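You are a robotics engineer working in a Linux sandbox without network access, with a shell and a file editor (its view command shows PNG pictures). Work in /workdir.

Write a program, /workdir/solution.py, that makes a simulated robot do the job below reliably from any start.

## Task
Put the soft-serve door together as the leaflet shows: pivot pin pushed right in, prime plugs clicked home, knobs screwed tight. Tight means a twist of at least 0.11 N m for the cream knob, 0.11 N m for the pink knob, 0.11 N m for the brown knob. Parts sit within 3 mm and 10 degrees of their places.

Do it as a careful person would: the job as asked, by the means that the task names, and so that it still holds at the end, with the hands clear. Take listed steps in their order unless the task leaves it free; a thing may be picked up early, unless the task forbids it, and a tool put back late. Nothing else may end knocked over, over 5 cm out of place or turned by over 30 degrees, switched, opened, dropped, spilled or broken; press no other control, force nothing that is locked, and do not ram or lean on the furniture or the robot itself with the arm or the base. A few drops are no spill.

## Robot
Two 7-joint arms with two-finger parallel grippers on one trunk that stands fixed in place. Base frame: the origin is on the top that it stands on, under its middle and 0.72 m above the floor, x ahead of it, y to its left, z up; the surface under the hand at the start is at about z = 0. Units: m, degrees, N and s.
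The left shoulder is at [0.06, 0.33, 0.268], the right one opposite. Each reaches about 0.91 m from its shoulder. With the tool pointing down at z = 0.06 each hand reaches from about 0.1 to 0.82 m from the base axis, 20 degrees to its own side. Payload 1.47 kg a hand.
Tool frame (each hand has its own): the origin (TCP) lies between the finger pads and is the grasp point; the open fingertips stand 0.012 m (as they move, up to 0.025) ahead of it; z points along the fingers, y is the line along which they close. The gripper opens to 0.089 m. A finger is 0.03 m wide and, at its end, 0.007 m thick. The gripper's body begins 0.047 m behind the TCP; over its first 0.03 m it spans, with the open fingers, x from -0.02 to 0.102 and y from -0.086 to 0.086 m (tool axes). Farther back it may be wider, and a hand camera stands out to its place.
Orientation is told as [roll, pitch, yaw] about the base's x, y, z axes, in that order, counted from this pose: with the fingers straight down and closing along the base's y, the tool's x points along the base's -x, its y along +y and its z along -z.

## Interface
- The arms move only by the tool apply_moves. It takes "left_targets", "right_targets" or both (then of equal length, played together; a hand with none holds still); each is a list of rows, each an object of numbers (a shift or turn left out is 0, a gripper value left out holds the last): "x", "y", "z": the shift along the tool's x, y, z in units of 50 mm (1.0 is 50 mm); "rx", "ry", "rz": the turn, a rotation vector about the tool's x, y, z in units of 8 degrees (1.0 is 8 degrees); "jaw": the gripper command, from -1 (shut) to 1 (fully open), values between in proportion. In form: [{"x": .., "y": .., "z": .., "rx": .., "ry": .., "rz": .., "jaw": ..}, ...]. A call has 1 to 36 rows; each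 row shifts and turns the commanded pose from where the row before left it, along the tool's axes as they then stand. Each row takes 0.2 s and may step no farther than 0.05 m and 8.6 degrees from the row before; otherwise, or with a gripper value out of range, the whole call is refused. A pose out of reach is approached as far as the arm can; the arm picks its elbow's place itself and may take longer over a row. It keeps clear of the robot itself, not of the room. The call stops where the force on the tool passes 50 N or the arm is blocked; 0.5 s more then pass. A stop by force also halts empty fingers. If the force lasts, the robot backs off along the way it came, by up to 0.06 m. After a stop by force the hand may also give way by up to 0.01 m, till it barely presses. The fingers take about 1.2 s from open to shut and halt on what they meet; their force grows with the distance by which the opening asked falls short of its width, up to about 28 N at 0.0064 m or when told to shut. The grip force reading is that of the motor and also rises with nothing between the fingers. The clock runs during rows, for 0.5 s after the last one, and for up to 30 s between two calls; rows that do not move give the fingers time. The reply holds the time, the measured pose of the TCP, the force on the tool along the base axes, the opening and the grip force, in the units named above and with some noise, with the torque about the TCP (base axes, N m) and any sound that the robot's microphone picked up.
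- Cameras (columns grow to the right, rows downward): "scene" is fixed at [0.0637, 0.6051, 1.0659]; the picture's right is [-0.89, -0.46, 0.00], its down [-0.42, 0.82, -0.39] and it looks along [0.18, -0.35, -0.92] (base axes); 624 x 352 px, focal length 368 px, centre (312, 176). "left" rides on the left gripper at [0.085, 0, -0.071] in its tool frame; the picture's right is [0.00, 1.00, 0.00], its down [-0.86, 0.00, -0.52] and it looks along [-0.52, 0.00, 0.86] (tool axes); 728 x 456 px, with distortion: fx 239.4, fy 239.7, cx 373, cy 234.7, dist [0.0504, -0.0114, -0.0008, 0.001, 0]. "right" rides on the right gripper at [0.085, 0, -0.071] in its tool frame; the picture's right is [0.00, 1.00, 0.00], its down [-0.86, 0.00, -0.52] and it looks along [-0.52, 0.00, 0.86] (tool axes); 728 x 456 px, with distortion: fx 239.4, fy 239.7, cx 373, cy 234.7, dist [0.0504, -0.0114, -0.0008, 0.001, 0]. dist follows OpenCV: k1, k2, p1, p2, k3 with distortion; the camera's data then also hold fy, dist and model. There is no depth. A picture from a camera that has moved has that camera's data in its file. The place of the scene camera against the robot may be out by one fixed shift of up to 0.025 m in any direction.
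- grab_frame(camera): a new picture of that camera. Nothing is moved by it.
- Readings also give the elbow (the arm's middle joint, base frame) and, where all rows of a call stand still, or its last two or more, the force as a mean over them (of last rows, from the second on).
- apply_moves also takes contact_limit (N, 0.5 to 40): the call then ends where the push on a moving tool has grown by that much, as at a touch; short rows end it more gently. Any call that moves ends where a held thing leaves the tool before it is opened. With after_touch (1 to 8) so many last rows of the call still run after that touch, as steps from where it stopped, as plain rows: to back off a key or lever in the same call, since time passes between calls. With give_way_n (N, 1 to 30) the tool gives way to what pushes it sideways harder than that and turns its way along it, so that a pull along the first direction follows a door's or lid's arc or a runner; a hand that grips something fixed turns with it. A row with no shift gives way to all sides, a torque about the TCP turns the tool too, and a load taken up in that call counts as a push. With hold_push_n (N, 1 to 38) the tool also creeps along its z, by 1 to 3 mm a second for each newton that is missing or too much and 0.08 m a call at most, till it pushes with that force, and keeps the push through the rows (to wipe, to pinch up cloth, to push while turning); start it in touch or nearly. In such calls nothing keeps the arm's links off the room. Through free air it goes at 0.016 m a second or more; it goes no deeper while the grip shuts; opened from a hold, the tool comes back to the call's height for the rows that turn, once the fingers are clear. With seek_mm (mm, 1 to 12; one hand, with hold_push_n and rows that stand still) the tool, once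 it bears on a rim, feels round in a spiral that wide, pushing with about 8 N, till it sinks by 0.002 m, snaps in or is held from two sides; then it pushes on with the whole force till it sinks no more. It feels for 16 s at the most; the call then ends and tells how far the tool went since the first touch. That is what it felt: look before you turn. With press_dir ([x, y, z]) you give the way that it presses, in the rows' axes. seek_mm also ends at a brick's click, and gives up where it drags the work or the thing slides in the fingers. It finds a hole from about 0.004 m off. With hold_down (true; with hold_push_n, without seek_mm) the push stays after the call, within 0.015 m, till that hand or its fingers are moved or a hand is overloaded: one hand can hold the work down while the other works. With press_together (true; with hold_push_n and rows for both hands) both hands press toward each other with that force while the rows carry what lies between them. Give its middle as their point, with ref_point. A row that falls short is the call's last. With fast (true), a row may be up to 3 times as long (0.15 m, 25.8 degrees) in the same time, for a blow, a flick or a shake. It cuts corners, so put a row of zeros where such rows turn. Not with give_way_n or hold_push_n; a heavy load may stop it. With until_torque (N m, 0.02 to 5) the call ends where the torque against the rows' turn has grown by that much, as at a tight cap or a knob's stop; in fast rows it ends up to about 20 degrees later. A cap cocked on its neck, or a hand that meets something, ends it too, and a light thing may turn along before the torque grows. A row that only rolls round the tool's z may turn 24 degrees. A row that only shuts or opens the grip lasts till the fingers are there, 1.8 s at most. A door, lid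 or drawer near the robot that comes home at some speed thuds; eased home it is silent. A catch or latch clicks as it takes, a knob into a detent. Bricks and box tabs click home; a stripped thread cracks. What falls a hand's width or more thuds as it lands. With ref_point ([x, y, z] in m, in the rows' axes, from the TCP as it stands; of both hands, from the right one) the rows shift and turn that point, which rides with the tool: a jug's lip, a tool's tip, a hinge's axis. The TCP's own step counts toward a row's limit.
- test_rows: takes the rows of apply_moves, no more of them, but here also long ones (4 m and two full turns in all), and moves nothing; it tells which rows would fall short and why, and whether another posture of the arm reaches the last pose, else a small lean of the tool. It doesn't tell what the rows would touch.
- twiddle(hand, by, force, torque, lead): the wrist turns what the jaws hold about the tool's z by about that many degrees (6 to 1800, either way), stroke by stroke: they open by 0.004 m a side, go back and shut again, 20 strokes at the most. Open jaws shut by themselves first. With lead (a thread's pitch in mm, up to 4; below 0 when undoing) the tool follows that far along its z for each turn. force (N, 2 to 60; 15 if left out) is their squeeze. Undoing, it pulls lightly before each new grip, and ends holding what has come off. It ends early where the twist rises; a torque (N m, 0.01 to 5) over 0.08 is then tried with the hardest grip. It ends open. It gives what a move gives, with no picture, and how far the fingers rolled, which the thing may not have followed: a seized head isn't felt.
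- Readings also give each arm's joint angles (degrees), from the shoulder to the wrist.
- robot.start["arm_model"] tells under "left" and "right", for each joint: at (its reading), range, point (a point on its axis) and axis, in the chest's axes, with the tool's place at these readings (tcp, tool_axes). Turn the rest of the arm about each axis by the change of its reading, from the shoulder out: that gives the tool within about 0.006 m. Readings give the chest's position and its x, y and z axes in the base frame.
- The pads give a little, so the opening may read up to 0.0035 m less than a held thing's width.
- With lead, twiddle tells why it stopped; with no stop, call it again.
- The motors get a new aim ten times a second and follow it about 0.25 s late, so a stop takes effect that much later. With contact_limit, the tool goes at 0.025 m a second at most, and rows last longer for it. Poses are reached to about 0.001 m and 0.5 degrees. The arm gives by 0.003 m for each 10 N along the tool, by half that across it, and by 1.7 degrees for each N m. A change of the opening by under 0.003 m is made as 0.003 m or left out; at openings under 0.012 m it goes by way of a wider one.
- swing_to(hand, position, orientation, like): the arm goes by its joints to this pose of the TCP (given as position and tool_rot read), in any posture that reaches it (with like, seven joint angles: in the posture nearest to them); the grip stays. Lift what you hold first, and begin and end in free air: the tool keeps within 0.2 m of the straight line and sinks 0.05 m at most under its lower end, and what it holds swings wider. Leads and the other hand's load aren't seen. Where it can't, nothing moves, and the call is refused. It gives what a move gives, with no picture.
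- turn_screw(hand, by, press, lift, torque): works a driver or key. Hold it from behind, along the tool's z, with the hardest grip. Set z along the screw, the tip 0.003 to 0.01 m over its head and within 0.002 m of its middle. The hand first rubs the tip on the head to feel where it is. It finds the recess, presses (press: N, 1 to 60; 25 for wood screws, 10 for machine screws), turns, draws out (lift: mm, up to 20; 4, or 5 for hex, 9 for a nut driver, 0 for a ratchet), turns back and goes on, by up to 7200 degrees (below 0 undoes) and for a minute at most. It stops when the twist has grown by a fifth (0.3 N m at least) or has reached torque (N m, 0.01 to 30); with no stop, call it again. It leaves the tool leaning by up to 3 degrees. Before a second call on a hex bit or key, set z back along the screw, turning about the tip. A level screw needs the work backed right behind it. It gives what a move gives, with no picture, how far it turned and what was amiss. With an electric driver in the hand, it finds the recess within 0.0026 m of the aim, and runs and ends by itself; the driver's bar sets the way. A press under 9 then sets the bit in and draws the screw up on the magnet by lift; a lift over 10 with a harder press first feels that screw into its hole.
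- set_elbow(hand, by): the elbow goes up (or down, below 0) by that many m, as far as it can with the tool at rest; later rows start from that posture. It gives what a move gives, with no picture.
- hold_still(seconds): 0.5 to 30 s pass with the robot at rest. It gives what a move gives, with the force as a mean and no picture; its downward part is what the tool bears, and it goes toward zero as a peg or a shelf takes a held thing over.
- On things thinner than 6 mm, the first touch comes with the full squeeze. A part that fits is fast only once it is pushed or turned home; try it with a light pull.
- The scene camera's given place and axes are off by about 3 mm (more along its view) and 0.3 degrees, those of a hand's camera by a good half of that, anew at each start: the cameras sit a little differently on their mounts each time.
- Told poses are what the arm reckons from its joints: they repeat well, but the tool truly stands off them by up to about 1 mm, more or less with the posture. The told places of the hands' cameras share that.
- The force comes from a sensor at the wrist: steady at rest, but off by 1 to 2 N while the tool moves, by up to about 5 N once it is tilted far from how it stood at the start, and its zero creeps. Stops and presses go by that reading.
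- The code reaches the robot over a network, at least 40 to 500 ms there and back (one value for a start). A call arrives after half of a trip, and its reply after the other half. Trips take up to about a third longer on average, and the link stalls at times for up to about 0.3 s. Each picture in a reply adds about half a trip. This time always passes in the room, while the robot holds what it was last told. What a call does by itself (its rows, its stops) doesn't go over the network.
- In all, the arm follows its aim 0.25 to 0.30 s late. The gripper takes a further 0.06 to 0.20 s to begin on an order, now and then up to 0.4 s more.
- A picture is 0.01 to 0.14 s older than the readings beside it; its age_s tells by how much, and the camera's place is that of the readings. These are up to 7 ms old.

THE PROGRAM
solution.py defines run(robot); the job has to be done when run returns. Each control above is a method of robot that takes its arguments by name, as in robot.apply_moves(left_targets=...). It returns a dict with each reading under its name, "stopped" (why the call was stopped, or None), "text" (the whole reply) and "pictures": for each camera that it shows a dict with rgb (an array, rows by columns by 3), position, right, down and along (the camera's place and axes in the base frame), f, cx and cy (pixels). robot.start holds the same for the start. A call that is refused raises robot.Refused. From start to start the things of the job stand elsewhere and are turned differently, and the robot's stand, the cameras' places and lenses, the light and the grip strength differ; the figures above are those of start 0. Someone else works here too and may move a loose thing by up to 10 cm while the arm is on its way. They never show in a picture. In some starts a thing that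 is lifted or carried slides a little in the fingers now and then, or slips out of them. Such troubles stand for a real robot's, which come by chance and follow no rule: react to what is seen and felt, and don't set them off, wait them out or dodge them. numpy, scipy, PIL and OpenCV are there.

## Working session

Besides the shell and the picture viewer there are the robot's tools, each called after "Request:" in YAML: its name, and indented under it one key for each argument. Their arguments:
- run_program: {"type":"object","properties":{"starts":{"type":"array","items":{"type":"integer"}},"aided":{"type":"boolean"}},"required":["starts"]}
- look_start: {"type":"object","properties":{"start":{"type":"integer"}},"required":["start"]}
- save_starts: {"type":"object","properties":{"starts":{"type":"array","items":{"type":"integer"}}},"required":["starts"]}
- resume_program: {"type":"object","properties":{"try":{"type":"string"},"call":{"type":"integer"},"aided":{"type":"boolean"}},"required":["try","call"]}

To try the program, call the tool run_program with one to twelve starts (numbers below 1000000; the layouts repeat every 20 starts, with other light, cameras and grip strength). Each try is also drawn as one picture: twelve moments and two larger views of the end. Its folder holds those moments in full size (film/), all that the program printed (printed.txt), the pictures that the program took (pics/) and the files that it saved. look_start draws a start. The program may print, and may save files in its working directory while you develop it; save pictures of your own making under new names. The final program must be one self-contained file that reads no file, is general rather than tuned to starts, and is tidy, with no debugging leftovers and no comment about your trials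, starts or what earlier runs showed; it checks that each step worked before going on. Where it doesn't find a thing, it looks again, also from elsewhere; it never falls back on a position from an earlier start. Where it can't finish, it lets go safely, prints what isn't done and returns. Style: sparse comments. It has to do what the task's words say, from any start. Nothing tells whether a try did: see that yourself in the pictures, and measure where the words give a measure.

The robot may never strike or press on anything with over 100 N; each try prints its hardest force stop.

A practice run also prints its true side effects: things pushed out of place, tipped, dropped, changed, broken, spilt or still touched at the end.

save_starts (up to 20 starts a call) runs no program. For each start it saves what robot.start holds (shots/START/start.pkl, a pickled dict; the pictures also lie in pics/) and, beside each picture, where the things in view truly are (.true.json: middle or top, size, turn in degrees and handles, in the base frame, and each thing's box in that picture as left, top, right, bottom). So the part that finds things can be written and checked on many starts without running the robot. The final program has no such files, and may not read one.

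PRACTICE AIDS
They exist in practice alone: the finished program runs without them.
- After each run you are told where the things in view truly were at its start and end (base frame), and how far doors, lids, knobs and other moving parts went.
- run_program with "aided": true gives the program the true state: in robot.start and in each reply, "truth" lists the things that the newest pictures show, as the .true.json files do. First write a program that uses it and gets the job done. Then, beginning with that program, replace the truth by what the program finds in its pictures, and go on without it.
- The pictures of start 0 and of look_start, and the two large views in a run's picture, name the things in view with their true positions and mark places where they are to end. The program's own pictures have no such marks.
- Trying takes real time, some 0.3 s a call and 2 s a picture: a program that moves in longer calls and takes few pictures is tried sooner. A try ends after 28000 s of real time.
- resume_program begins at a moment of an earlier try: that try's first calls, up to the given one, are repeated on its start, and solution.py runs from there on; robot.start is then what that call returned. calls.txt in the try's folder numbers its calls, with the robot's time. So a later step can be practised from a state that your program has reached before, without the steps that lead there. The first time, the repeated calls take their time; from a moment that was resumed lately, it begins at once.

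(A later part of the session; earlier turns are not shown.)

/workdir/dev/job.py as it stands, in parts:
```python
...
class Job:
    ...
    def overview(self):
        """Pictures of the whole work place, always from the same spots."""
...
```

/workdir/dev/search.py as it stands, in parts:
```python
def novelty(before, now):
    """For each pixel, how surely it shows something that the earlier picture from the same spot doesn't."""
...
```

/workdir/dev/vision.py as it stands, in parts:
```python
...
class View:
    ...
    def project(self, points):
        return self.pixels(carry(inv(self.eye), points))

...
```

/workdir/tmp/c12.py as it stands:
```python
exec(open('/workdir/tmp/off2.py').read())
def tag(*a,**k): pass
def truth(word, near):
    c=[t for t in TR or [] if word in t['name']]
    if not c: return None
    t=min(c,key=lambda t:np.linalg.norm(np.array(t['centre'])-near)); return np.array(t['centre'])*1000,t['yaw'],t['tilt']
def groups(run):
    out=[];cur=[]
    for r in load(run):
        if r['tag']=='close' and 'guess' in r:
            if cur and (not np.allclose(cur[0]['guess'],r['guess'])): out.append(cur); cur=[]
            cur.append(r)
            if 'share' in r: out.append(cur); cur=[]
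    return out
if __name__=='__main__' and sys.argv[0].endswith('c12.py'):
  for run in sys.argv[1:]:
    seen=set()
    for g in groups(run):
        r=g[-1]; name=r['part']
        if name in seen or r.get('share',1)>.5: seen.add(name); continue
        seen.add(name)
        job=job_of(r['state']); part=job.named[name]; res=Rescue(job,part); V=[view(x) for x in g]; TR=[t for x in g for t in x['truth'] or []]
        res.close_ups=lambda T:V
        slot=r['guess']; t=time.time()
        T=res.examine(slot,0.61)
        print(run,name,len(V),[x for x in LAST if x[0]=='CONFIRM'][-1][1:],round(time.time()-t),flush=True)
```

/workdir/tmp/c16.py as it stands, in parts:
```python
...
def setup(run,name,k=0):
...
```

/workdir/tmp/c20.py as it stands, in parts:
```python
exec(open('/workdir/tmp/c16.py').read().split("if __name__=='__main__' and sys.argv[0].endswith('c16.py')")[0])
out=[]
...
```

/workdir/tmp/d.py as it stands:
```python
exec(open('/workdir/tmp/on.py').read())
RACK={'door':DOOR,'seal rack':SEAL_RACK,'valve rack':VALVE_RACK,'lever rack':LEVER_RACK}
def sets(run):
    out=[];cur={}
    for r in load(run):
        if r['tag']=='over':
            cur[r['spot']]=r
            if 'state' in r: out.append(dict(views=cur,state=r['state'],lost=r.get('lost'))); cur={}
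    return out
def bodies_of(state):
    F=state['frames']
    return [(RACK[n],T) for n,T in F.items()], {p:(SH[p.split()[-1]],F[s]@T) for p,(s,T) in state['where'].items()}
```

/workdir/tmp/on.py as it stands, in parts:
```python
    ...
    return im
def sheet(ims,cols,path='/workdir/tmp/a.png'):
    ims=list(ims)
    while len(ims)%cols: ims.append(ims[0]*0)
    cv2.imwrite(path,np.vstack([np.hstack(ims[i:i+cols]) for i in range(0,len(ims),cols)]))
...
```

View /workdir/runs/056_start143/film.png

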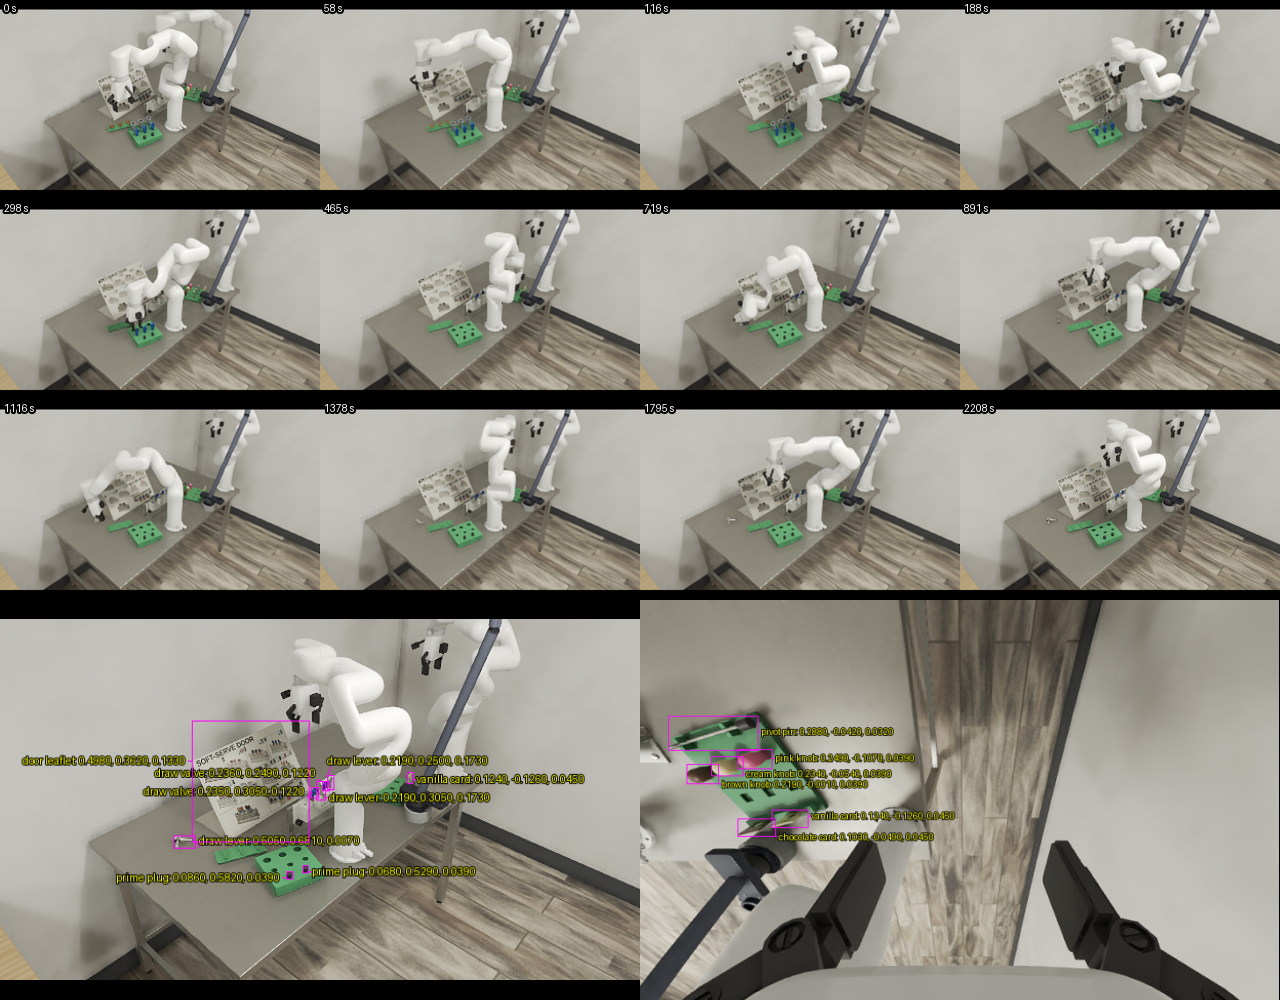

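```bash
cd /workdir; sed -n '444,$p' runs/056_start143/log.txt | grep -nE 'PLAN|NOTE|CONFIRM|GUESSES|NEW|take|left the tool|set_down|REFUSED|heard' | cut -c1-190 | head -120; cat tmp/off2.py; cat dev/search.py
```

```text
2:586 PLAN lie [ 443.  639.   38.    0.  -15. -140.]
4:601     move<set_down [ 443.3  638.5   34.8   -0.2  -14.9 -139.8] w 10.4 27.5 F [-0.1, -0.7, -2.2] q [-37  30  -2 107   1  57   0] stopped in row 11 (left hand): CONTACT
5:603     jaws<set_down [ 443.4  638.4   36.    -0.2  -14.9 -139.8] w 20.3 0.0 F [0.1, -0.9, -1.2] q [-37  30  -2 107   1  57   0] 
19:624 CONFIRM 0.71 [466. 637.   6.] 95 e None
20:624 PLAN lie 6 11 [ 447.  642.   27.   -0.   -0. -140.] [-0.  -4.5]
26:651     jaws<take [ 447.   641.9   27.6    0.1   -0.  -139.7] w 10.9 27.7 F [0.5, -0.5, -0.1] q [-38  24  -1 122   1  34   1] 
27:652     move<take [ 446.5  641.8   43.7    0.1   -0.1 -139.7] w 10.9 28.5 F [0.3, -0.5, -1.0] q [-38  22  -1 122   1  36   1] 
30:657 PLAN lie [445. 654.  37.   0.   0. 160.]
32:673     move<set_down [445.3 654.1  27.6   0.    0.1 160.2] w 10.9 27.9 F [-0.1, -0.5, -0.2] q [-40  24   0 121   0  34 -60] stopped in row 15 (left hand): CONTACT
33:674     jaws<set_down [445.3 654.1  27.5   0.    0.1 160.2] w 20.0 0.0 F [0.3, -0.2, -0.6] q [-40  24   0 121   0  34 -60] 
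47:695 CONFIRM 0.68 [451. 635.   6.] 95 e None
48:695 PLAN home 2.5 11 [428. 656.  31.  -9.  47. 155.] [-6.6  3.8]
54:725     jaws<take [428.3 656.5  29.6  -8.6  46.7 155.7] w 10.9 28.2 F [0.2, 0.5, 2.2] q [ -55   23    0  131   86   43 -152] 
55:726     move<take [428.2 656.4  46.1  -8.6  46.6 155.7] w 10.9 27.6 F [0.4, 0.9, 1.1] q [ -54   20    0  132   85   43 -149] 
56:728     move<rise [427.8 657.3 198.4  -8.7  46.6 155.6] w 0.0 22.5 F [0.4, 0.8, 1.9] q [ -53   -1   -3  133   65   49 -122] stopped in row 4 (left hand): the held thing left the tool; the
57:728 NOTE it slipped out of the fingers
75:756 CONFIRM 0.18
93:780 GUESSES [0.3, 0.3, -0.1]
105:806 CONFIRM 0.25
118:829 CONFIRM 0.25
131:855 CONFIRM 0.21
144:883 CONFIRM 0.19
145:883 NOTE it was not found again
163:915 CONFIRM 0.17
181:939 GUESSES [0.4, 0.3, -0.1]
193:965 CONFIRM 0.22
206:988 CONFIRM 0.25
219:1014 CONFIRM 0.21
232:1041 CONFIRM 0.2
245:1066 CONFIRM 0.61 [481. 641.  23.] 94 e None
246:1066 NEW 0.41
247:1066 PLAN lie 6 11 [494. 632.  30.  -0. -15. -37.] [11.  -4.5]
254:1097     jaws<take [492.9 632.4  28.4  -0.1 -14.9 -37.1] w 10.9 27.6 F [0.3, 0.1, 0.4] q [-40  27   1 118  26  34  83] 
255:1099     move<take [492.9 631.6  45.4  -0.1 -15.  -37.1] w 10.9 27.4 F [0.3, -0.1, -0.6] q [-39  25   0 118  25  36  84] 
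258:1104 PLAN lie [ 443.  639.   38.    0.  -15. -140.]
260:1119     move<set_down [ 443.7  639.1   33.9   -0.2  -15.1 -140. ] w 10.9 28.0 F [0.2, -1.0, -1.8] q [-39  31   0 107   0  58   1] stopped in row 12 (left hand): CONTACT
261:1120     jaws<set_down [ 443.8  639.2   34.    -0.2  -15.1 -140. ] w 20.0 0.2 F [-0.1, -0.8, -1.0] q [-39  31   0 107   0  58   1] 
275:1142 CONFIRM 0.64 [455. 649.  25.] 94 e None
276:1142 PLAN lie 6 11 [ 454.  647.   27.    0.    0. -140.] [-9.  -6.5]
282:1170     jaws<take [ 454.6  647.1   25.3   -0.2   -0.2 -140. ] w 10.9 28.0 F [0.5, -0.6, -0.2] q [-37  25  -2 120   1  35   1] 
283:1171     move<take [ 453.7  647.6   42.1   -0.2   -0.2 -139.9] w 10.9 28.1 F [0.2, -0.3, -1.4] q [-37  23  -2 120   1  37   1] 
286:1176 PLAN lie [453. 650.  34.   0.   0. 160.]
288:1192     move<set_down [453.3 650.   25.1  -0.1  -0.2 160. ] w 10.9 27.7 F [0.5, -0.4, 0.1] q [-36  25  -3 120   2  34 -60] stopped in row 15 (left hand): CONTACT
289:1193     jaws<set_down [453.2 650.1  25.1  -0.1  -0.2 160. ] w 19.5 0.1 F [0.4, -0.2, 0.4] q [-36  25  -3 120   2  34 -60] 
303:1214 CONFIRM 0.66 [454. 650.  23.] 95 e None
304:1214 PLAN home 6 11 [429. 659.  31.  -0.  47. 160.] [-6.6  3.8]
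310:1242     jaws<take [429.9 658.6  31.8   0.   46.8 160.1] w 10.9 27.3 F [0.2, 0.6, 2.5] q [ -57   25    1  127   77   46 -142] 
311:1244     move<take [429.8 658.7  48.7   0.   46.7 160.1] w 10.9 27.7 F [0.3, 0.6, 1.1] q [ -57   22    1  128   75   47 -139] 
313:1247     swing<travel<<genexpr> [474.1 582.6 330.9   0.3  43.8 158.5] w 0.0 22.1 F [6.3, -4.3, 4.3] q [-48 -12   1 124  48  60 -91] heard: thud | stopped (left hand): the held thing left
314:1247 NOTE it slipped out of the fingers
331:1274 CONFIRM 0.18
349:1294 GUESSES [0.6, 0.4, 0.4]
361:1325 CONFIRM 0.69 [385. 681.   7.] 94 e None
362:1325 NEW 0.84
363:1325 PLAN lie 6 17 [415. 647.  32.  -0.  -0. -29.] [54.1 -0.2]
370:1355     jaws<take [415.5 647.1  32.2   0.2   0.1 -29.1] w 17.9 28.1 F [0.5, -0.7, -0.1] q [-38  20  -3 127   2  32 108] 
371:1357     move<take [415.1 646.5  48.7   0.1  -0.  -29.1] w 17.9 27.8 F [0.3, -0.5, -1.5] q [-38  18  -4 127   2  35 108] 
374:1362 PLAN lie [496. 665.  41.  -0.  -0.  20.]
375:1370     move<put_away [495.5 664.9 145.9  -0.2   0.1  19.7] w 0.0 19.6 F [0.5, -0.3, -0.6] q [-34  20  -4 105   2  55 161] heard: thud | stopped in row 5 (left hand): the held thing lef
376:1370 NOTE it slipped out of the fingers
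394:1398 CONFIRM 0.18
412:1420 GUESSES [0.5, 0.4, 0.2]
424:1461 CONFIRM 0.25
437:1483 CONFIRM 0.22
452:1510 CONFIRM 0.0
465:1536 CONFIRM 0.26
478:1563 CONFIRM 0.19
491:1590 CONFIRM 0.77 [445. 664.   5.] 95 e None
492:1590 NEW 0.54
493:1590 PLAN lie 6 17 [ 489.  664.   28.   -0.    0. -160.] [-52.9  -1.2]
500:1623     jaws<take [ 489.4  663.9   28.    -0.2   -0.1 -159.6] w 17.9 27.3 F [0.5, -0.3, 0.4] q [-37  30  -1 111   1  39 -18] 
501:1624     move<take [ 489.4  663.1   44.8   -0.1   -0.  -159.6] w 17.9 27.5 F [0.5, 0.1, -0.9] q [-36  28  -1 111   1  41 -18] 
505:1629 PLAN lie [ 494.  664.   40.    0.    0. -160.]
506:1631     move<put_away [ 494.2  664.4  306.5   -0.1   -0.1 -160.1] w 0.0 19.8 F [0.5, 0.1, 0.2] q [-35  14  -3  87   0  80 -18] heard: thud, thud | stopped in row 1 (left hand): the held
507:1631 NOTE it slipped out of the fingers
525:1657 CONFIRM 0.17
543:1681 GUESSES [0.4, 0.4, -0.1]
555:1710 CONFIRM 0.2
568:1734 CONFIRM 0.24
581:1760 CONFIRM 0.19
594:1787 CONFIRM 0.21
595:1787 NOTE it was not found again
613:1821 CONFIRM 0.18
631:1842 GUESSES [0.5, 0.4, 0.1]
643:1884 CONFIRM 0.19
656:1907 CONFIRM 0.24
670:1932 CONFIRM 0.32
672:1940 REFUSED [  92.2 -270.4  330.     0.    -0.    23.1]
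673:1940 REFUSED [  89.  -210.5  330.     0.    -0.    23.1]
674:1940 REFUSED [  85.8 -150.6  330.     0.    -0.    23.1]
675:1940 REFUSED [  95.4 -330.3  330.     0.    -0.    23.1]
676:1940 REFUSED [  92.2 -270.4  330.     0.    -0.    93.1]
677:1940 REFUSED [  89.  -210.5  330.     0.    -0.    93.1]
678:1940 REFUSED [  85.8 -150.6  330.     0.    -0.    93.1]
679:1940 REFUSED [  95.4 -330.3  330.     0.    -0.    93.1]
680:1940 REFUSED [  92.2 -270.4  330.     0.    -0.   163.1]
681:1940 REFUSED [  89.  -210.5  330.     0.    -0.   163.1]
682:1940 REFUSED [  85.8 -150.6  330.     0.    -0.   163.1]
683:1940 REFUSED [  95.4 -330.3  330.     0.    -0.   163.1]
684:1940 CONFIRM 0.0
698:1962 CONFIRM 0.31
711:1989 CONFIRM 0.21
724:2016 CONFIRM 0.19
737:2041 CONFIRM 0.0
738:2041 NOTE it was not found again
756:2073 CONFIRM 0.19
774:2098 GUESSES [0.4, 0.3, -0.1]
786:2121 CONFIRM 0.16
799:2144 CONFIRM 0.0
812:2171 CONFIRM 0.19
825:2197 CONFIRM 0.19
826:2197 NOTE it was not found again
import pickle,sys,time,json,glob
exec(open('/workdir/tmp/d.py').read())
exec(''.join(open(f'/workdir/dev/{f}.py').read() for f in ('hand','job')))
np.set_printoptions(precision=1,suppress=True,linewidth=200)
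LAST=[]
def log(*a): LAST.append(a)
def note(*a): pass
def brief(T): return np.r_[T[:3, 3] / MM, Rotation.from_matrix((T @ DOWN)[:3, :3]).as_euler('xyz', degrees=True)]
class R: pass
def job_of(st):
    r=R(); r.start=pickle.load(open('/workdir/shots/0/start.pkl','rb'))
    job=Job(r); stands={s.name:s for s in (job.door,*job.racks)}
    for n,T in st['frames'].items(): stands[n].frame=T; stands[n].parts={}
    job.named={p.name:p for p in job.todo}
    for n,(s,T) in st['where'].items(): stands[s].parts[job.named[n]]=T
    left=job.door.frame[1,3]>0
    job.hand,job.spare=[Hand(r,x) for x in (('left','right') if left else ('right','left'))]
    job.leaflet=LEAFLET_ZONE,job.door.frame@at(300)
    return job


def novelty(before, now):
    """For each pixel, how surely it shows something that the earlier picture from the same spot doesn't."""
    h, w = now.rgb.shape[:2]
    rays = now.rays(np.stack(np.meshgrid(np.arange(w), np.arange(h)), -1))
    ground = now.eye[:3, 3] + rays * (0.05 - now.eye[2, 3]) / np.minimum(rays[:, 2:], -0.1)
    old, near = before.sample(before.project(ground).reshape(h, w, 2)), np.ones((3, 3))
    change = np.maximum(cv2.erode(old, near) - now.rgb, now.rgb - cv2.dilate(old, near)).max(2) / (old.mean(2) + 0.15)
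    return cv2.dilate(np.clip((change - 0.04) / 0.08, 0, 1) * (1 - greenness(now.rgb)), near)


def unmasked(view, parts):
    """A mask of the picture that is 0 where these parts show."""
    free = np.ones(view.rgb.shape[:2], np.uint8)
    for shape, T in parts:
        uv = view.project(carry(T, shape.edges(carry(inv(T), view.eye[:3, 3]))[0]))
        cv2.fillConvexPoly(free, cv2.convexHull(np.int32(uv.round())), 0)
    return cv2.erode(free, np.ones((3, 3)))


def newcomers(views, news, bodies, moved, middle):
    """Clouds of points that look new from all sides and aren't where parts were moved from or to, the largest first."""
    points = np.mgrid[-30:660:5, -600:600:5, 3:170:6].reshape(3, -1).T * MM + (0, middle, 0)
    signs = []
    for view, new in zip(views, news):
        uv = view.project(points)
        free = cv2.erode(unmasked(view, moved), np.ones((3, 3)))
        signs.append(np.where(view.inside(uv) * view.sample(uv, free), view.sample(uv, new), np.nan))
    keep = np.nansum(signs, 0) > 1.4
    points, signs = points[keep], np.array(signs)[:, keep]
    signs[[view.covered(points, bodies) for view in views]] = np.nan
    keep = np.nansum(signs, 0) - 2 * np.nansum(1 - signs, 0) > 1.2
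    for shape, T in moved:
        keep &= shape.gaps(carry(inv(T), points)) > 7
    points, clouds = points[keep], []
    while len(points) > 5 and len(clouds) < 8:
        distance = np.linalg.norm(points[:, None] - points[::len(points) // 300 + 1], axis=2)
        near = distance[:, (distance < 0.03).sum(0).argmax()] < 0.06
        clouds.append(points[near])
        points = points[~near]
    return clouds


def clues(view, new, parts, weight=1):
    """Maps of how much each pixel speaks for an edge of the lost part, by direction, from blunt to sharp."""
    edges = weight * unmasked(view, parts) * (directions(view.rgb, new, 0.5) + 0.3 * new - 0.4)
    return [np.array([cv2.GaussianBlur(cv2.dilate(np.float32(e), np.ones((k, k))), (0, 0), blur) for e in edges], np.float16)
            for k, blur in ((5, 2), (3, 1.2), (1, 0.7))]


def evidence(views, shape, T, bodies):
    """The share of a shape's edges that the pictures confirm; those that run along known edges tell little."""
    hits = []
    for view in views:
        (_, uv, normal), (_, known, across) = view.edges([(shape, T)], bodies), view.edges(bodies, [(shape, T)])
        offset = uv[:, None] - known
        shared = (np.abs((offset * across).sum(2)) < 2) & (np.linalg.norm(offset, axis=2) < 7) & (np.abs(normal @ across.T) > 0.95)
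        hits.extend(np.where(shared.any(1), 0.3, view.hits(uv, normal)))
    return sum(hits) / max(len(hits), 0.45 * support(views, [(shape, T)])[1] + 1)


def newness(views, news, shape, T, bodies, moved):
    """The share of a shape's edges that lie where the pictures show something new."""
    signs = []
    for view, new in zip(views, news):
        uv = view.edges([(shape, T)], bodies)[1]
        if len(uv):
            signs.extend(view.sample(uv, new)[view.sample(uv, unmasked(view, moved)) > 0])
    return (sum(signs) + 10) / (len(signs) + 20)


def rate(views, maps, shape, turns, places):
    """How much of the shape's edges the maps bear out, for many poses at once."""
    step = (len(shape.marks) + 2 * len(shape.flanks)) // 48 + 1
    marks, flanks = shape.marks[::step], shape.flanks[::step]
    axis = turns[:, None, :, 2]
    centres = places[:, None] + axis * flanks[:, 3:4] * MM
    fixed = places[:, None] + marks[:, :3] @ turns.transpose(0, 2, 1) * MM
    tangents = np.concatenate([marks[:, 3:] @ turns.transpose(0, 2, 1), axis.repeat(2 * len(flanks), 1)], 1)
    score = np.minimum(np.concatenate([fixed, centres], 1)[..., 2].min(1) / MM + 1, 0) / 15
    for view, directed in zip(views, maps):
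        side = np.cross(axis, places[:, None] - view.eye[:3, 3])
        side = side / np.linalg.norm(side, axis=2, keepdims=True) * flanks[:, 2:3] * MM
        local = carry(inv(view.eye), np.concatenate([fixed, centres + side, centres - side], 1)).astype(np.float32)
        along = (tangents @ view.eye[:3, :3]).astype(np.float32)
        du, dv = np.moveaxis(along[..., :2] - local[..., :2] * along[..., 2:] / local[..., 2:], -1, 0)
        u, v = np.moveaxis(np.rint(view.pixels(local)).astype(int), -1, 0)
        k = np.rint(np.arctan2(-dv, du) * 8 / np.pi).astype(int) % 8
        hits = directed[k, v.clip(0, directed.shape[1] - 1), u.clip(0, directed.shape[2] - 1)] * np.minimum(np.hypot(du, dv), 1)
        score = score + np.maximum(hits.mean(1), -0.05)
    return score


def scatter(cloud, length, rng, count=20000):
    """Random poses, most of them lying, of a part that reaches into the cloud."""
    angles = np.c_[rng.uniform(0, 360, count), rng.normal(90, 20, count), rng.uniform(0, 360, count)]
    angles[::6, 1] = np.degrees(np.arccos(rng.uniform(-1, 1, len(angles[::6]))))
    turns = Rotation.from_euler('ZYZ', angles, degrees=True).as_matrix()
    return turns, rng.choice(cloud, count) - turns[:, :, 2] * rng.uniform(0, length * MM, (count, 1))


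def variants(T, length, rng, count=8000):
    """Random poses close to T, rolled about the part's axis and turned end for end."""
    angles = np.c_[rng.uniform(0, 360, count), rng.normal(0, 6, count) + rng.choice((0, 180), count), rng.uniform(0, 360, count)]
    turns = T[:3, :3] @ Rotation.from_euler('ZYZ', angles, degrees=True).as_matrix()
    middles = rng.normal(0, 3 * MM, (count, 3)) + carry(T, Z * length / 2 * MM)
    return turns, middles - turns[:, :, 2] * length / 2 * MM


def best_pose(views, maps, shape, length, poses, rng):
    """Improves the likeliest of many poses by ever smaller random steps. Gives the best one's score, and that pose."""
    turns, places = map(np.concatenate, zip(*poses))
    blunt = [m[0] for m in maps]
    scores = np.concatenate([rate(views, blunt, shape, turns[i:i + 5000], places[i:i + 5000]) for i in range(0, len(turns), 5000)])
    for keep, mm, level in ((300, 6, 0), (200, 4, 0), (150, 4, 1), (100, 3, 1), (80, 2, 1), (60, 2, 2), (40, 1, 2), (30, 1, 2)):
        best = np.argsort(-scores)[:keep]
        twist = rng.normal(0, mm / (length / 2 + 15), (keep, 24, 3)) * (1, 1, 3)
        shift = rng.normal(0, 0.7 * mm * MM, (keep, 24, 3))
        twist[:, 0] = shift[:, 0] = 0
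        tried = turns[best, None] @ Rotation.from_rotvec(twist.reshape(-1, 3)).as_matrix().reshape(keep, -1, 3, 3)
        spots = places[best, None] + shift + (turns[best, None] - tried)[..., 2] * length / 2 * MM
        rated = rate(views, [m[level] for m in maps], shape, tried.reshape(-1, 3, 3), spots.reshape(-1, 3)).reshape(keep, -1)
        won = np.arange(keep), rated.argmax(1)
        turns, places, scores = tried[won], spots[won], rated[won]
    i = scores.argmax()
    return scores[i], np.r_[np.c_[turns[i], places[i]], [[0, 0, 0, 1]]]
```

```bash
cd /workdir; cat dev/debug.py; cat tmp/d.py; cat tmp/c11.py; cat tmp/c16.py; ls runs/056_start143 | head; cat dev/models.py
```

```text
import builtins, pickle, sys
np.set_printoptions(precision=1, suppress=True, linewidth=200)
_log = open('log.txt', 'w'); REC = []; STATE = dict(clock=0, truth=None)
def log(*a):
    builtins.print(f"{STATE['clock']:.0f}", *a, file=_log); _log.flush()
def brief(T):
    return np.r_[T[:3, 3] / MM, Rotation.from_matrix((T @ DOWN)[:3, :3]).as_euler('xyz', degrees=True)]
def flat(T): return np.r_[T[:3, 3] / MM, heading(T)]
def note(h, reply):
    STATE['clock'] = reply['clock']
    extra = [l for l in h.text.split('\n') if not l.startswith(('left_', 'right_', 'clock', 'chest', 'left joints', 'right joints', 'stops so far', 'head pan'))]
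    f = sys._getframe(2); names = []
    while f and len(names) < 3: names.append(f.f_code.co_name); f = f.f_back
    log('   ', '<'.join(n for n in names if n != 'play'), brief(h.pose), 'w', round(h.opening, 1), reply[h.side + '_grip_force'], 'F', reply[h.side + '_force'], 'q', np.round(reply[h.side + '_joint angles']).astype(int), ' | '.join(extra).replace('the force on the tool changed by as much as was asked; the commanded pose now lies on the row\'s line, as far along as the tool got', 'CONTACT')[:300])
def seen(h, reply):
    STATE['truth'] = reply.get('truth')
    REC.append(dict(side=h.side, tcp=h.pose[:3, 3].copy(), opening=h.opening, trim=h.trim.copy(), truth=reply.get('truth'), clock=STATE['clock'], tag=None))
    log('    picture', len(REC) - 1)
def tag(name, **k):
    REC[-1].update(tag=name, **k); pickle.dump(REC, open('rec.pkl', 'wb'))
def truth(word, near):
    c = [t for t in STATE['truth'] or [] if word in t['name']]
    if not c: return None
    t = min(c, key=lambda t: np.linalg.norm(np.array(t['centre']) - near))
    return np.array(t['centre']) * 1000, t['yaw'], t['tilt']
def skip(job, n):
    for part in job.todo[:n]:
        del part.rack.parts[part]; job.door.parts[part] = part.seat
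def drop(job, part, grip, seat, rng):
    hand = job.hand
    a = lifted_to(hand.aim, CRUISE); b = lifted_to(job.door.frame @ seat @ grip, CRUISE)
    mode = rng.uniform(); jaw = (part.kind.spread + 6) / 44.4 - 1
    if mode < 0.7:
        hand.move(raised(hand.aim, rng.uniform(50, 220))); rows = hand.rows(a)
    elif mode < 1:
        hand.rise(); u = rng.uniform(0, 0.4)
        pa, pb = complex(*(a[:2, 3] - hand.base)), complex(*(b[:2, 3] - hand.base))
        def along(u):
            p = pa * (pb / pa) ** u
            T = a @ nudge(apart(a, b) * u); T[:2, 3] = hand.base + (p.real, p.imag); return T
        hand.swing(along(u)); rows = hand.rows(along(u + 0.3), 30)
    else:
        hand.travel(at(20, rng.uniform(-15, 15)) @ b); rows = hand.rows(raised(hand.aim, -20), 10)
    rows[0]['jaw'] = jaw
    hand.play(rows); hand.aim = hand.pose
    log('DROP', round(mode, 2))
def state(job):
    return dict(frames={s.name: s.frame for s in (job.door, *job.racks)}, where={p.name: (s.name, T) for s in (job.door, *job.racks) for p, T in s.parts.items()})
def inject(job, rng, which=lambda part: True):
    take, done = job.take, set()
    def bad(part, T):
        hand = job.hand
        if part in done or not which(part) or part.sort == 'seal': return take(part, T)
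        done.add(part); grip = inv(T) @ hand.pose; pinch = hand.aim @ at(z=13); s = rng.choice((-1, 1))
        if part.sort == 'pin':
            d = rng.uniform(0, 4), rng.uniform(2, 7) * rng.choice((-1, 1, 1)), rng.choice((0, 0, rng.uniform(-5, 14)))
            goal = pinch @ at(d[2], 0, -d[0]) @ pose(turn=d[1] * Y) @ inv(pinch) @ hand.aim
        elif part.sort in ('lever', 'valve') and rng.uniform() < 0.6:
            d = s * rng.uniform(4, 10); goal = T @ at(yaw=d) @ inv(T) @ hand.aim
        else:
            d = rng.uniform(0.2, 1) * dict(liner=4, valve=9, lever=18, card=22, plug=9, knob=12)[part.sort]
            goal = raised(hand.aim, d)
        log('NOTE inject', np.round(d, 1))
        hand.move(goal, contact_limit=4)
        take(part, T); job.held = part, grip
        return grip
    job.take = bad
exec(open('/workdir/tmp/on.py').read())
RACK={'door':DOOR,'seal rack':SEAL_RACK,'valve rack':VALVE_RACK,'lever rack':LEVER_RACK}
def sets(run):
    out=[];cur={}
    for r in load(run):
        if r['tag']=='over':
            cur[r['spot']]=r
            if 'state' in r: out.append(dict(views=cur,state=r['state'],lost=r.get('lost'))); cur={}
    return out
def bodies_of(state):
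    F=state['frames']
    return [(RACK[n],T) for n,T in F.items()], {p:(SH[p.split()[-1]],F[s]@T) for p,(s,T) in state['where'].items()}
exec(open('/workdir/tmp/off2.py').read())
def case(run,name,k=0):
    rec=[r for r in load(run) if r.get('share',0)>.5 and r.get('part')==name]
    r=rec[k]; job=job_of(r['state']); part=job.named[name]; res=Rescue(job,part); return job,part,res,res.resting(r['found'])
if __name__=='__main__' and len(sys.argv)<2:
    job,part,res,T=case('049_start42','chocolate card')
    for g,k in islice(res.plans(T),1):
        print(LAST[-1]); 
        for dz in (0,-1,-2,-3): print([brief(p@inv(T)@raised(T@g,dz)) for p in res.places('lie',inv(T)@raised(T@g,dz),k,3)][:1])
    job,part,res,T=case('049_start51','vanilla card',-1); print(brief(T@DOWN),T[:3,2])
    G=[(g,k) for g,k in res.grips(T) if res.can_set_up(g,k) and res.room_for(T,g,k)>2.5]
    for g,k in G[:8]: print(k.width,brief(T@g),job.hand.reaches(T@g),job.hand.posture(T@g).round(),len(list(res.places('home',g,k,4.5))))
exec(open('/workdir/tmp/c12.py').read().split("if __name__")[0])
def overs(run):
    R_=load(run); S=[];cur={}
    for r in R_:
        if r['tag']=='over':
            if r['spot'] in cur: S.append(cur); cur={}
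            cur[r['spot']]=r
    S.append(cur); return R_,S
def setup(run,name,k=0):
    R_,S=overs(run); s=[s for s in S if any(r.get('lost')==name for r in s.values())][k]
    st=next(r['state'] for r in s.values() if 'state' in r); job=job_of(st)
    j0=job_of(dict(frames=st['frames'],where={})); old={}
    for t in (job.door,*job.racks): old[t]=(t.shape,t.frame)
    for p in job.todo: old[p]=(p.kind.shape,p.rack.frame@p.slot)
    job.before={k:view(r) for k,r in S[0].items()},old
    job.leaflet=job.find_leaflet(list(job.before[0].values()))
    now={k:view(r) for k,r in s.items()}; job.overview=lambda:now; job.refind=lambda r:None
    return job,job.named[name],[t for r in s.values() for t in r['truth'] or []]
def state(j): pass
if __name__=='__main__' and sys.argv[0].endswith('c16.py'):
  for run,name in (('051_start14','pivot pin'),('051_start45','chocolate card'),('051_start48','middle valve'),('051_start48','pivot pin'),('051_start21','left valve'),('051_start51','middle lever'),('051_start48','right plug'),('051_start43','left lever'),('051_start51','right lever')):
    job,part,TR=setup(run,name); res=Rescue(job,part)
    print(run,name,sorted({tuple((np.array(t['centre'])*1000).round().astype(int).tolist()) for t in TR if part.sort in t['name']}))
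    nc=newcomers
    def newcomers(*a):
        c=nc(*a); print('  clouds',[(len(x),*(x.mean(0)*1000).round().astype(int).tolist()) for x in c]); return c
    res.examine=lambda g,*a: print((res.middle(g)*1000).round(),end=' ') if a else None
    list(res.sightings()); print('  ',LAST[-1]); newcomers=nc
calls.txt
film
film.png
log.txt
pics
printed.txt
rec.pkl
solution.py


def door_shape():
    s = Shape(4).frame(-21.4, 21.7, -120, 120, 125).solid(-21.4, 21.7, -120, 120, 65, 125)
    for y in (-55, 0, 55):
        s.ring((0, y, 125), 17.6)
    for side in (-1, 1):
        s.ring((2, side * 102, 124.6), 5.05)
        s.box(-46.3, -21.3, side * 8.8, side * 46.2, 138, 158.3).box(-46.3, -21.3, side * 63.8, side * 78, 138, 158.3)
        s.box(35.7, 49.8, side * 24, side * 86, 119, 134).frame(40.9, 44.5, side * 29.6, side * 80.2, 134)
        s.solid(36, 45, side * 124, side * 151, 0, 107)
    return s.solid(-46, -22.3, -78, 78, 112, 138).solid(26, 36, -140, 140, 20, 124).solid(-30, 56, -152, 152, 0, 4)


def seal_rack_shape():
    s = Shape(4).box(-30, 30, -85, 85, 3, 11)
    for y in (-55, 0, 55):
        s.box(-23.5, 23.5, y - 4, y + 4, 11, 19)
    return s


def lever_rack_shape():
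    s = Shape(4).box(-70, 140, -90, 90, 3, 15).box(-65, -45, -80, 80, 15, 35)
    s.drums += [(70, y, 2.5, 15, 23) for y in (-55, 0, 55)]
    return s.solid(113, 137, 58, 66, 15, 38).solid(113, 137, -44, -36.5, 15, 38)


def valve_shape():
    s = Shape(2.5).lathe((9, 2), (9, 53), (12.4, 55), (12.4, 65.5), (12.4, 82)).ring((0, 0, 82), 12.4)
    s.drums.pop()
    for side in (-1, 1):
        y = side * 4.05
        s.loop((-11.7, y, 65.5), (11.7, y, 65.5), (11.7, y, 82), (-11.7, y, 82))
        s.solid(-9, 9, y, side * 8, 65.5, 82).solid(-5, 5, y, side * 11.5, 65.5, 82)
    s.marks = s.marks[np.abs(s.marks[:, 1]) > 4]
    for z in (2, 10.6, 12.6, 44.5, 46.5):
        s.ring((0, 0, z), 9)
    return s.ring((0, 0, 55), 12.4)


def leaflet_zone():
    s = Shape()
    for z in range(0, 270, 30):
        s.solid(0.59 * z - 96, 96, -210, 210, z, z + 30)
    return s


DOOR = door_shape()
MAST = Shape().lathe((45, 0), (45, 1000))
LEAFLET = Shape(6).frame(-96, 96, -210, 210, 3).loop((-96, -210, 3), (57, -210, 261), (57, 210, 261), (-96, 210, 3))
LEAFLET_ZONE = leaflet_zone()
SEAL_RACK = seal_rack_shape()
VALVE_RACK = Shape(4).box(-75, 85, -85, 85, 3, 41.6)
LEVER_RACK = lever_rack_shape()
SEAL = Shape(3).ring((0, 0, 2), 17).ring((0, 0, 2), 12.4)
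SEAL.drums += [(14.7 * np.cos(a), 14.7 * np.sin(a), 1.5, 1, 3) for a in np.arange(0, 6.2, np.pi / 8)]
LINER = (Shape(3).lathe((6.3, 0), (10.2, 15), (11.9, 15), (11.9, 81), (17, 81), (17, 90))
         .ring((0, 0, 90), 17).ring((0, 0, 81), 17).ring((0, 0, 90), 9.3).ring((0, 0, 15), 11.9))
VALVE = valve_shape()
LEVER = (Shape(2).box(-9, 9, -8, 8, 0, 21, foot=True).box(9, 40, -3, 3, 12, 19.5, foot=True)
         .lathe((5.5, 21), (5.5, 60.5), (2.7, 60.5), (2.7, 71)).ring((0, 0, 60.5), 5.4).ring((0, 0, 71), 2.6)
         .ring((0, 8, 10.2), 3.1, X, Z).ring((0, -8, 10.2), 3.1, X, Z))
PIN = Shape(3).lathe((2.8, 0), (2.8, 154.5), (8.7, 154.5), (8.7, 173.5)).ring((0, 0, 155.3), 8.7).ring((0, 0, 174), 7.8)
CARD = Shape(3).box(-1.5, 1.5, -25, 25, 0, 60, foot=True)
PLUG = Shape(2).lathe((4.8, 1), (4.8, 22.6), (9, 22.6), (9, 39)).ring((0, 0, 40), 7.8).ring((0, 0, 22.6), 9).ring((0, 0, 1), 4.8)
KNOB = Shape(2.5).lathe((9, 0), (9, 12), (11.2, 21), (12.6, 29), (12.6, 41), (10.8, 45), (7.2, 47.5)).ring((0, 0, 0), 9)
```

```bash
cd /workdir; cat tmp/on.py | head -60; cat > tmp/c24.py <<'E'
exec(open('/workdir/tmp/c16.py').read().split("if __name__")[0])
job,part,TR=setup('056_start143','right lever',-1)
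(before,old),now=job.before,job.overview()
ims=[]
for spot,v in now.items():
    n=novelty(before[spot],v)
    im=np.clip(v.rgb*255,0,255).astype(np.uint8).copy()
    im[...,0]=np.maximum(im[...,0],(n*255).astype(np.uint8))
    u=v.project(np.array([[.505,.681,.007]]))[0]
    cv2.circle(im,(int(u[0]),int(u[1])),25,(0,0,255),1); cv2.putText(im,str(spot),(10,440),0,.8,(255,255,0),2)
    ims.append(cv2.resize(im,None,fx=.66,fy=.66))
ims.append(ims[0]*0)
cv2.imwrite('/workdir/tmp/a.png',np.vstack([np.hstack(ims[i:i+3]) for i in (0,3,6)])[...,::-1])
E
python3 tmp/c24.py
```

```text
import pickle, json, glob, time, re
for f in ('head','vision','models','search'): exec(open(f'/workdir/dev/{f}.py').read())
np.set_printoptions(precision=2,suppress=True,linewidth=170)
def recview(r,trim=np.eye(4)):
    v=View(r['pic'],r['position'],r['opening']*1000,trim); v.raw=r['pic']['rgb']; return v
def flat(T): return np.r_[T[:3,3]*1000,heading(T)]
def draw(v,bodies,others=[],scale=2,crop=None,gamma=.7,centre=None):
    im=cv2.resize(np.ascontiguousarray((255*(v.raw[...,::-1]/255)**gamma).astype('uint8')),None,fx=scale,fy=scale,interpolation=cv2.INTER_CUBIC)
    pts=v.edges(bodies,others)[1] if bodies else []
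    for u in pts: cv2.circle(im,tuple(np.round(((u+0.5)*scale-0.5)*16).astype(int)),10,(255,0,255),-1,cv2.LINE_AA,4)
    if crop is not None:
        w,h=crop; c=np.array(centre)*scale if centre is not None else ((np.min(pts,0)+np.max(pts,0))/2*scale).astype(int)
        x=int(np.clip(c[0]-w//2,0,im.shape[1]-w)); y=int(np.clip(c[1]-h//2,0,im.shape[0]-h)); im=im[y:y+h,x:x+w]
    return im
def sheet(ims,cols,path='/workdir/tmp/a.png'):
    ims=list(ims)
    while len(ims)%cols: ims.append(ims[0]*0)
    cv2.imwrite(path,np.vstack([np.hstack(ims[i:i+cols]) for i in range(0,len(ims),cols)]))
def load(run):
    rec=pickle.load(open(f'/workdir/runs/{run}/rec.pkl','rb'))
    files=[f for f in sorted(glob.glob(f'/workdir/runs/{run}/pics/*.png'),key=lambda f:int(f.split('/')[-1].split('_')[0])) if '/000_' not in f]
    for r,f in zip(rec,files): r['file']=f
    return rec
def view(r,trim=None):
    j=json.load(open(r['file'][:-4]+'.json')); j['rgb']=cv2.imread(r['file'])[...,::-1]
    v=View(j,r['tcp'],r['opening'],r['trim'] if trim is None else trim); v.raw=j['rgb']; return v
SH=dict(seal=SEAL,liner=LINER,valve=VALVE,lever=LEVER,pin=PIN,card=CARD,plug=PLUG,knob=KNOB)Traceback (most recent call last):
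  File "/workdir/tmp/c24.py", line 1, in <module>
    exec(open('/workdir/tmp/c16.py').read().split("if __name__")[0])
    ~~~~^^^^^^^^^^^^^^^^^^^^^^^^^^^^^^^^^^^^^^^^^^^^^^^^^^^^^^^^^^^^
  File "<string>", line 1
    exec(open('/workdir/tmp/c12.py').read().split("
                                                  ^
SyntaxError: unterminated string literal (detected at line 1)
```

View /workdir/tmp/a.png

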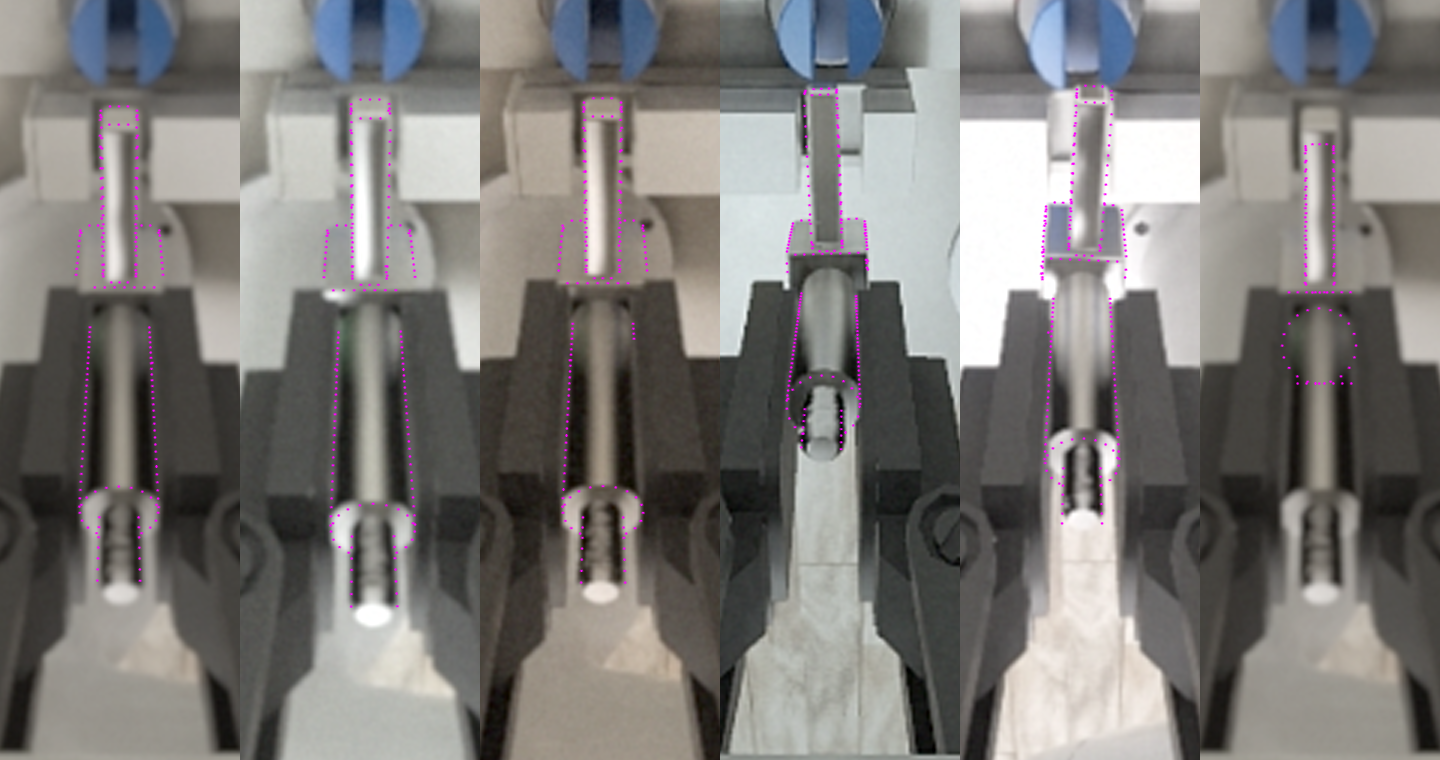

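```bash
cd /workdir; sed -i "1s/.*/exec(open('\/workdir\/tmp\/c16.py').read().split('\\\\nif __name')[0])/" tmp/c24.py; head -1 tmp/c24.py; python3 tmp/c24.py
```

```text
exec(open('/workdir/tmp/c16.py').read().split('\nif __name')[0])
```

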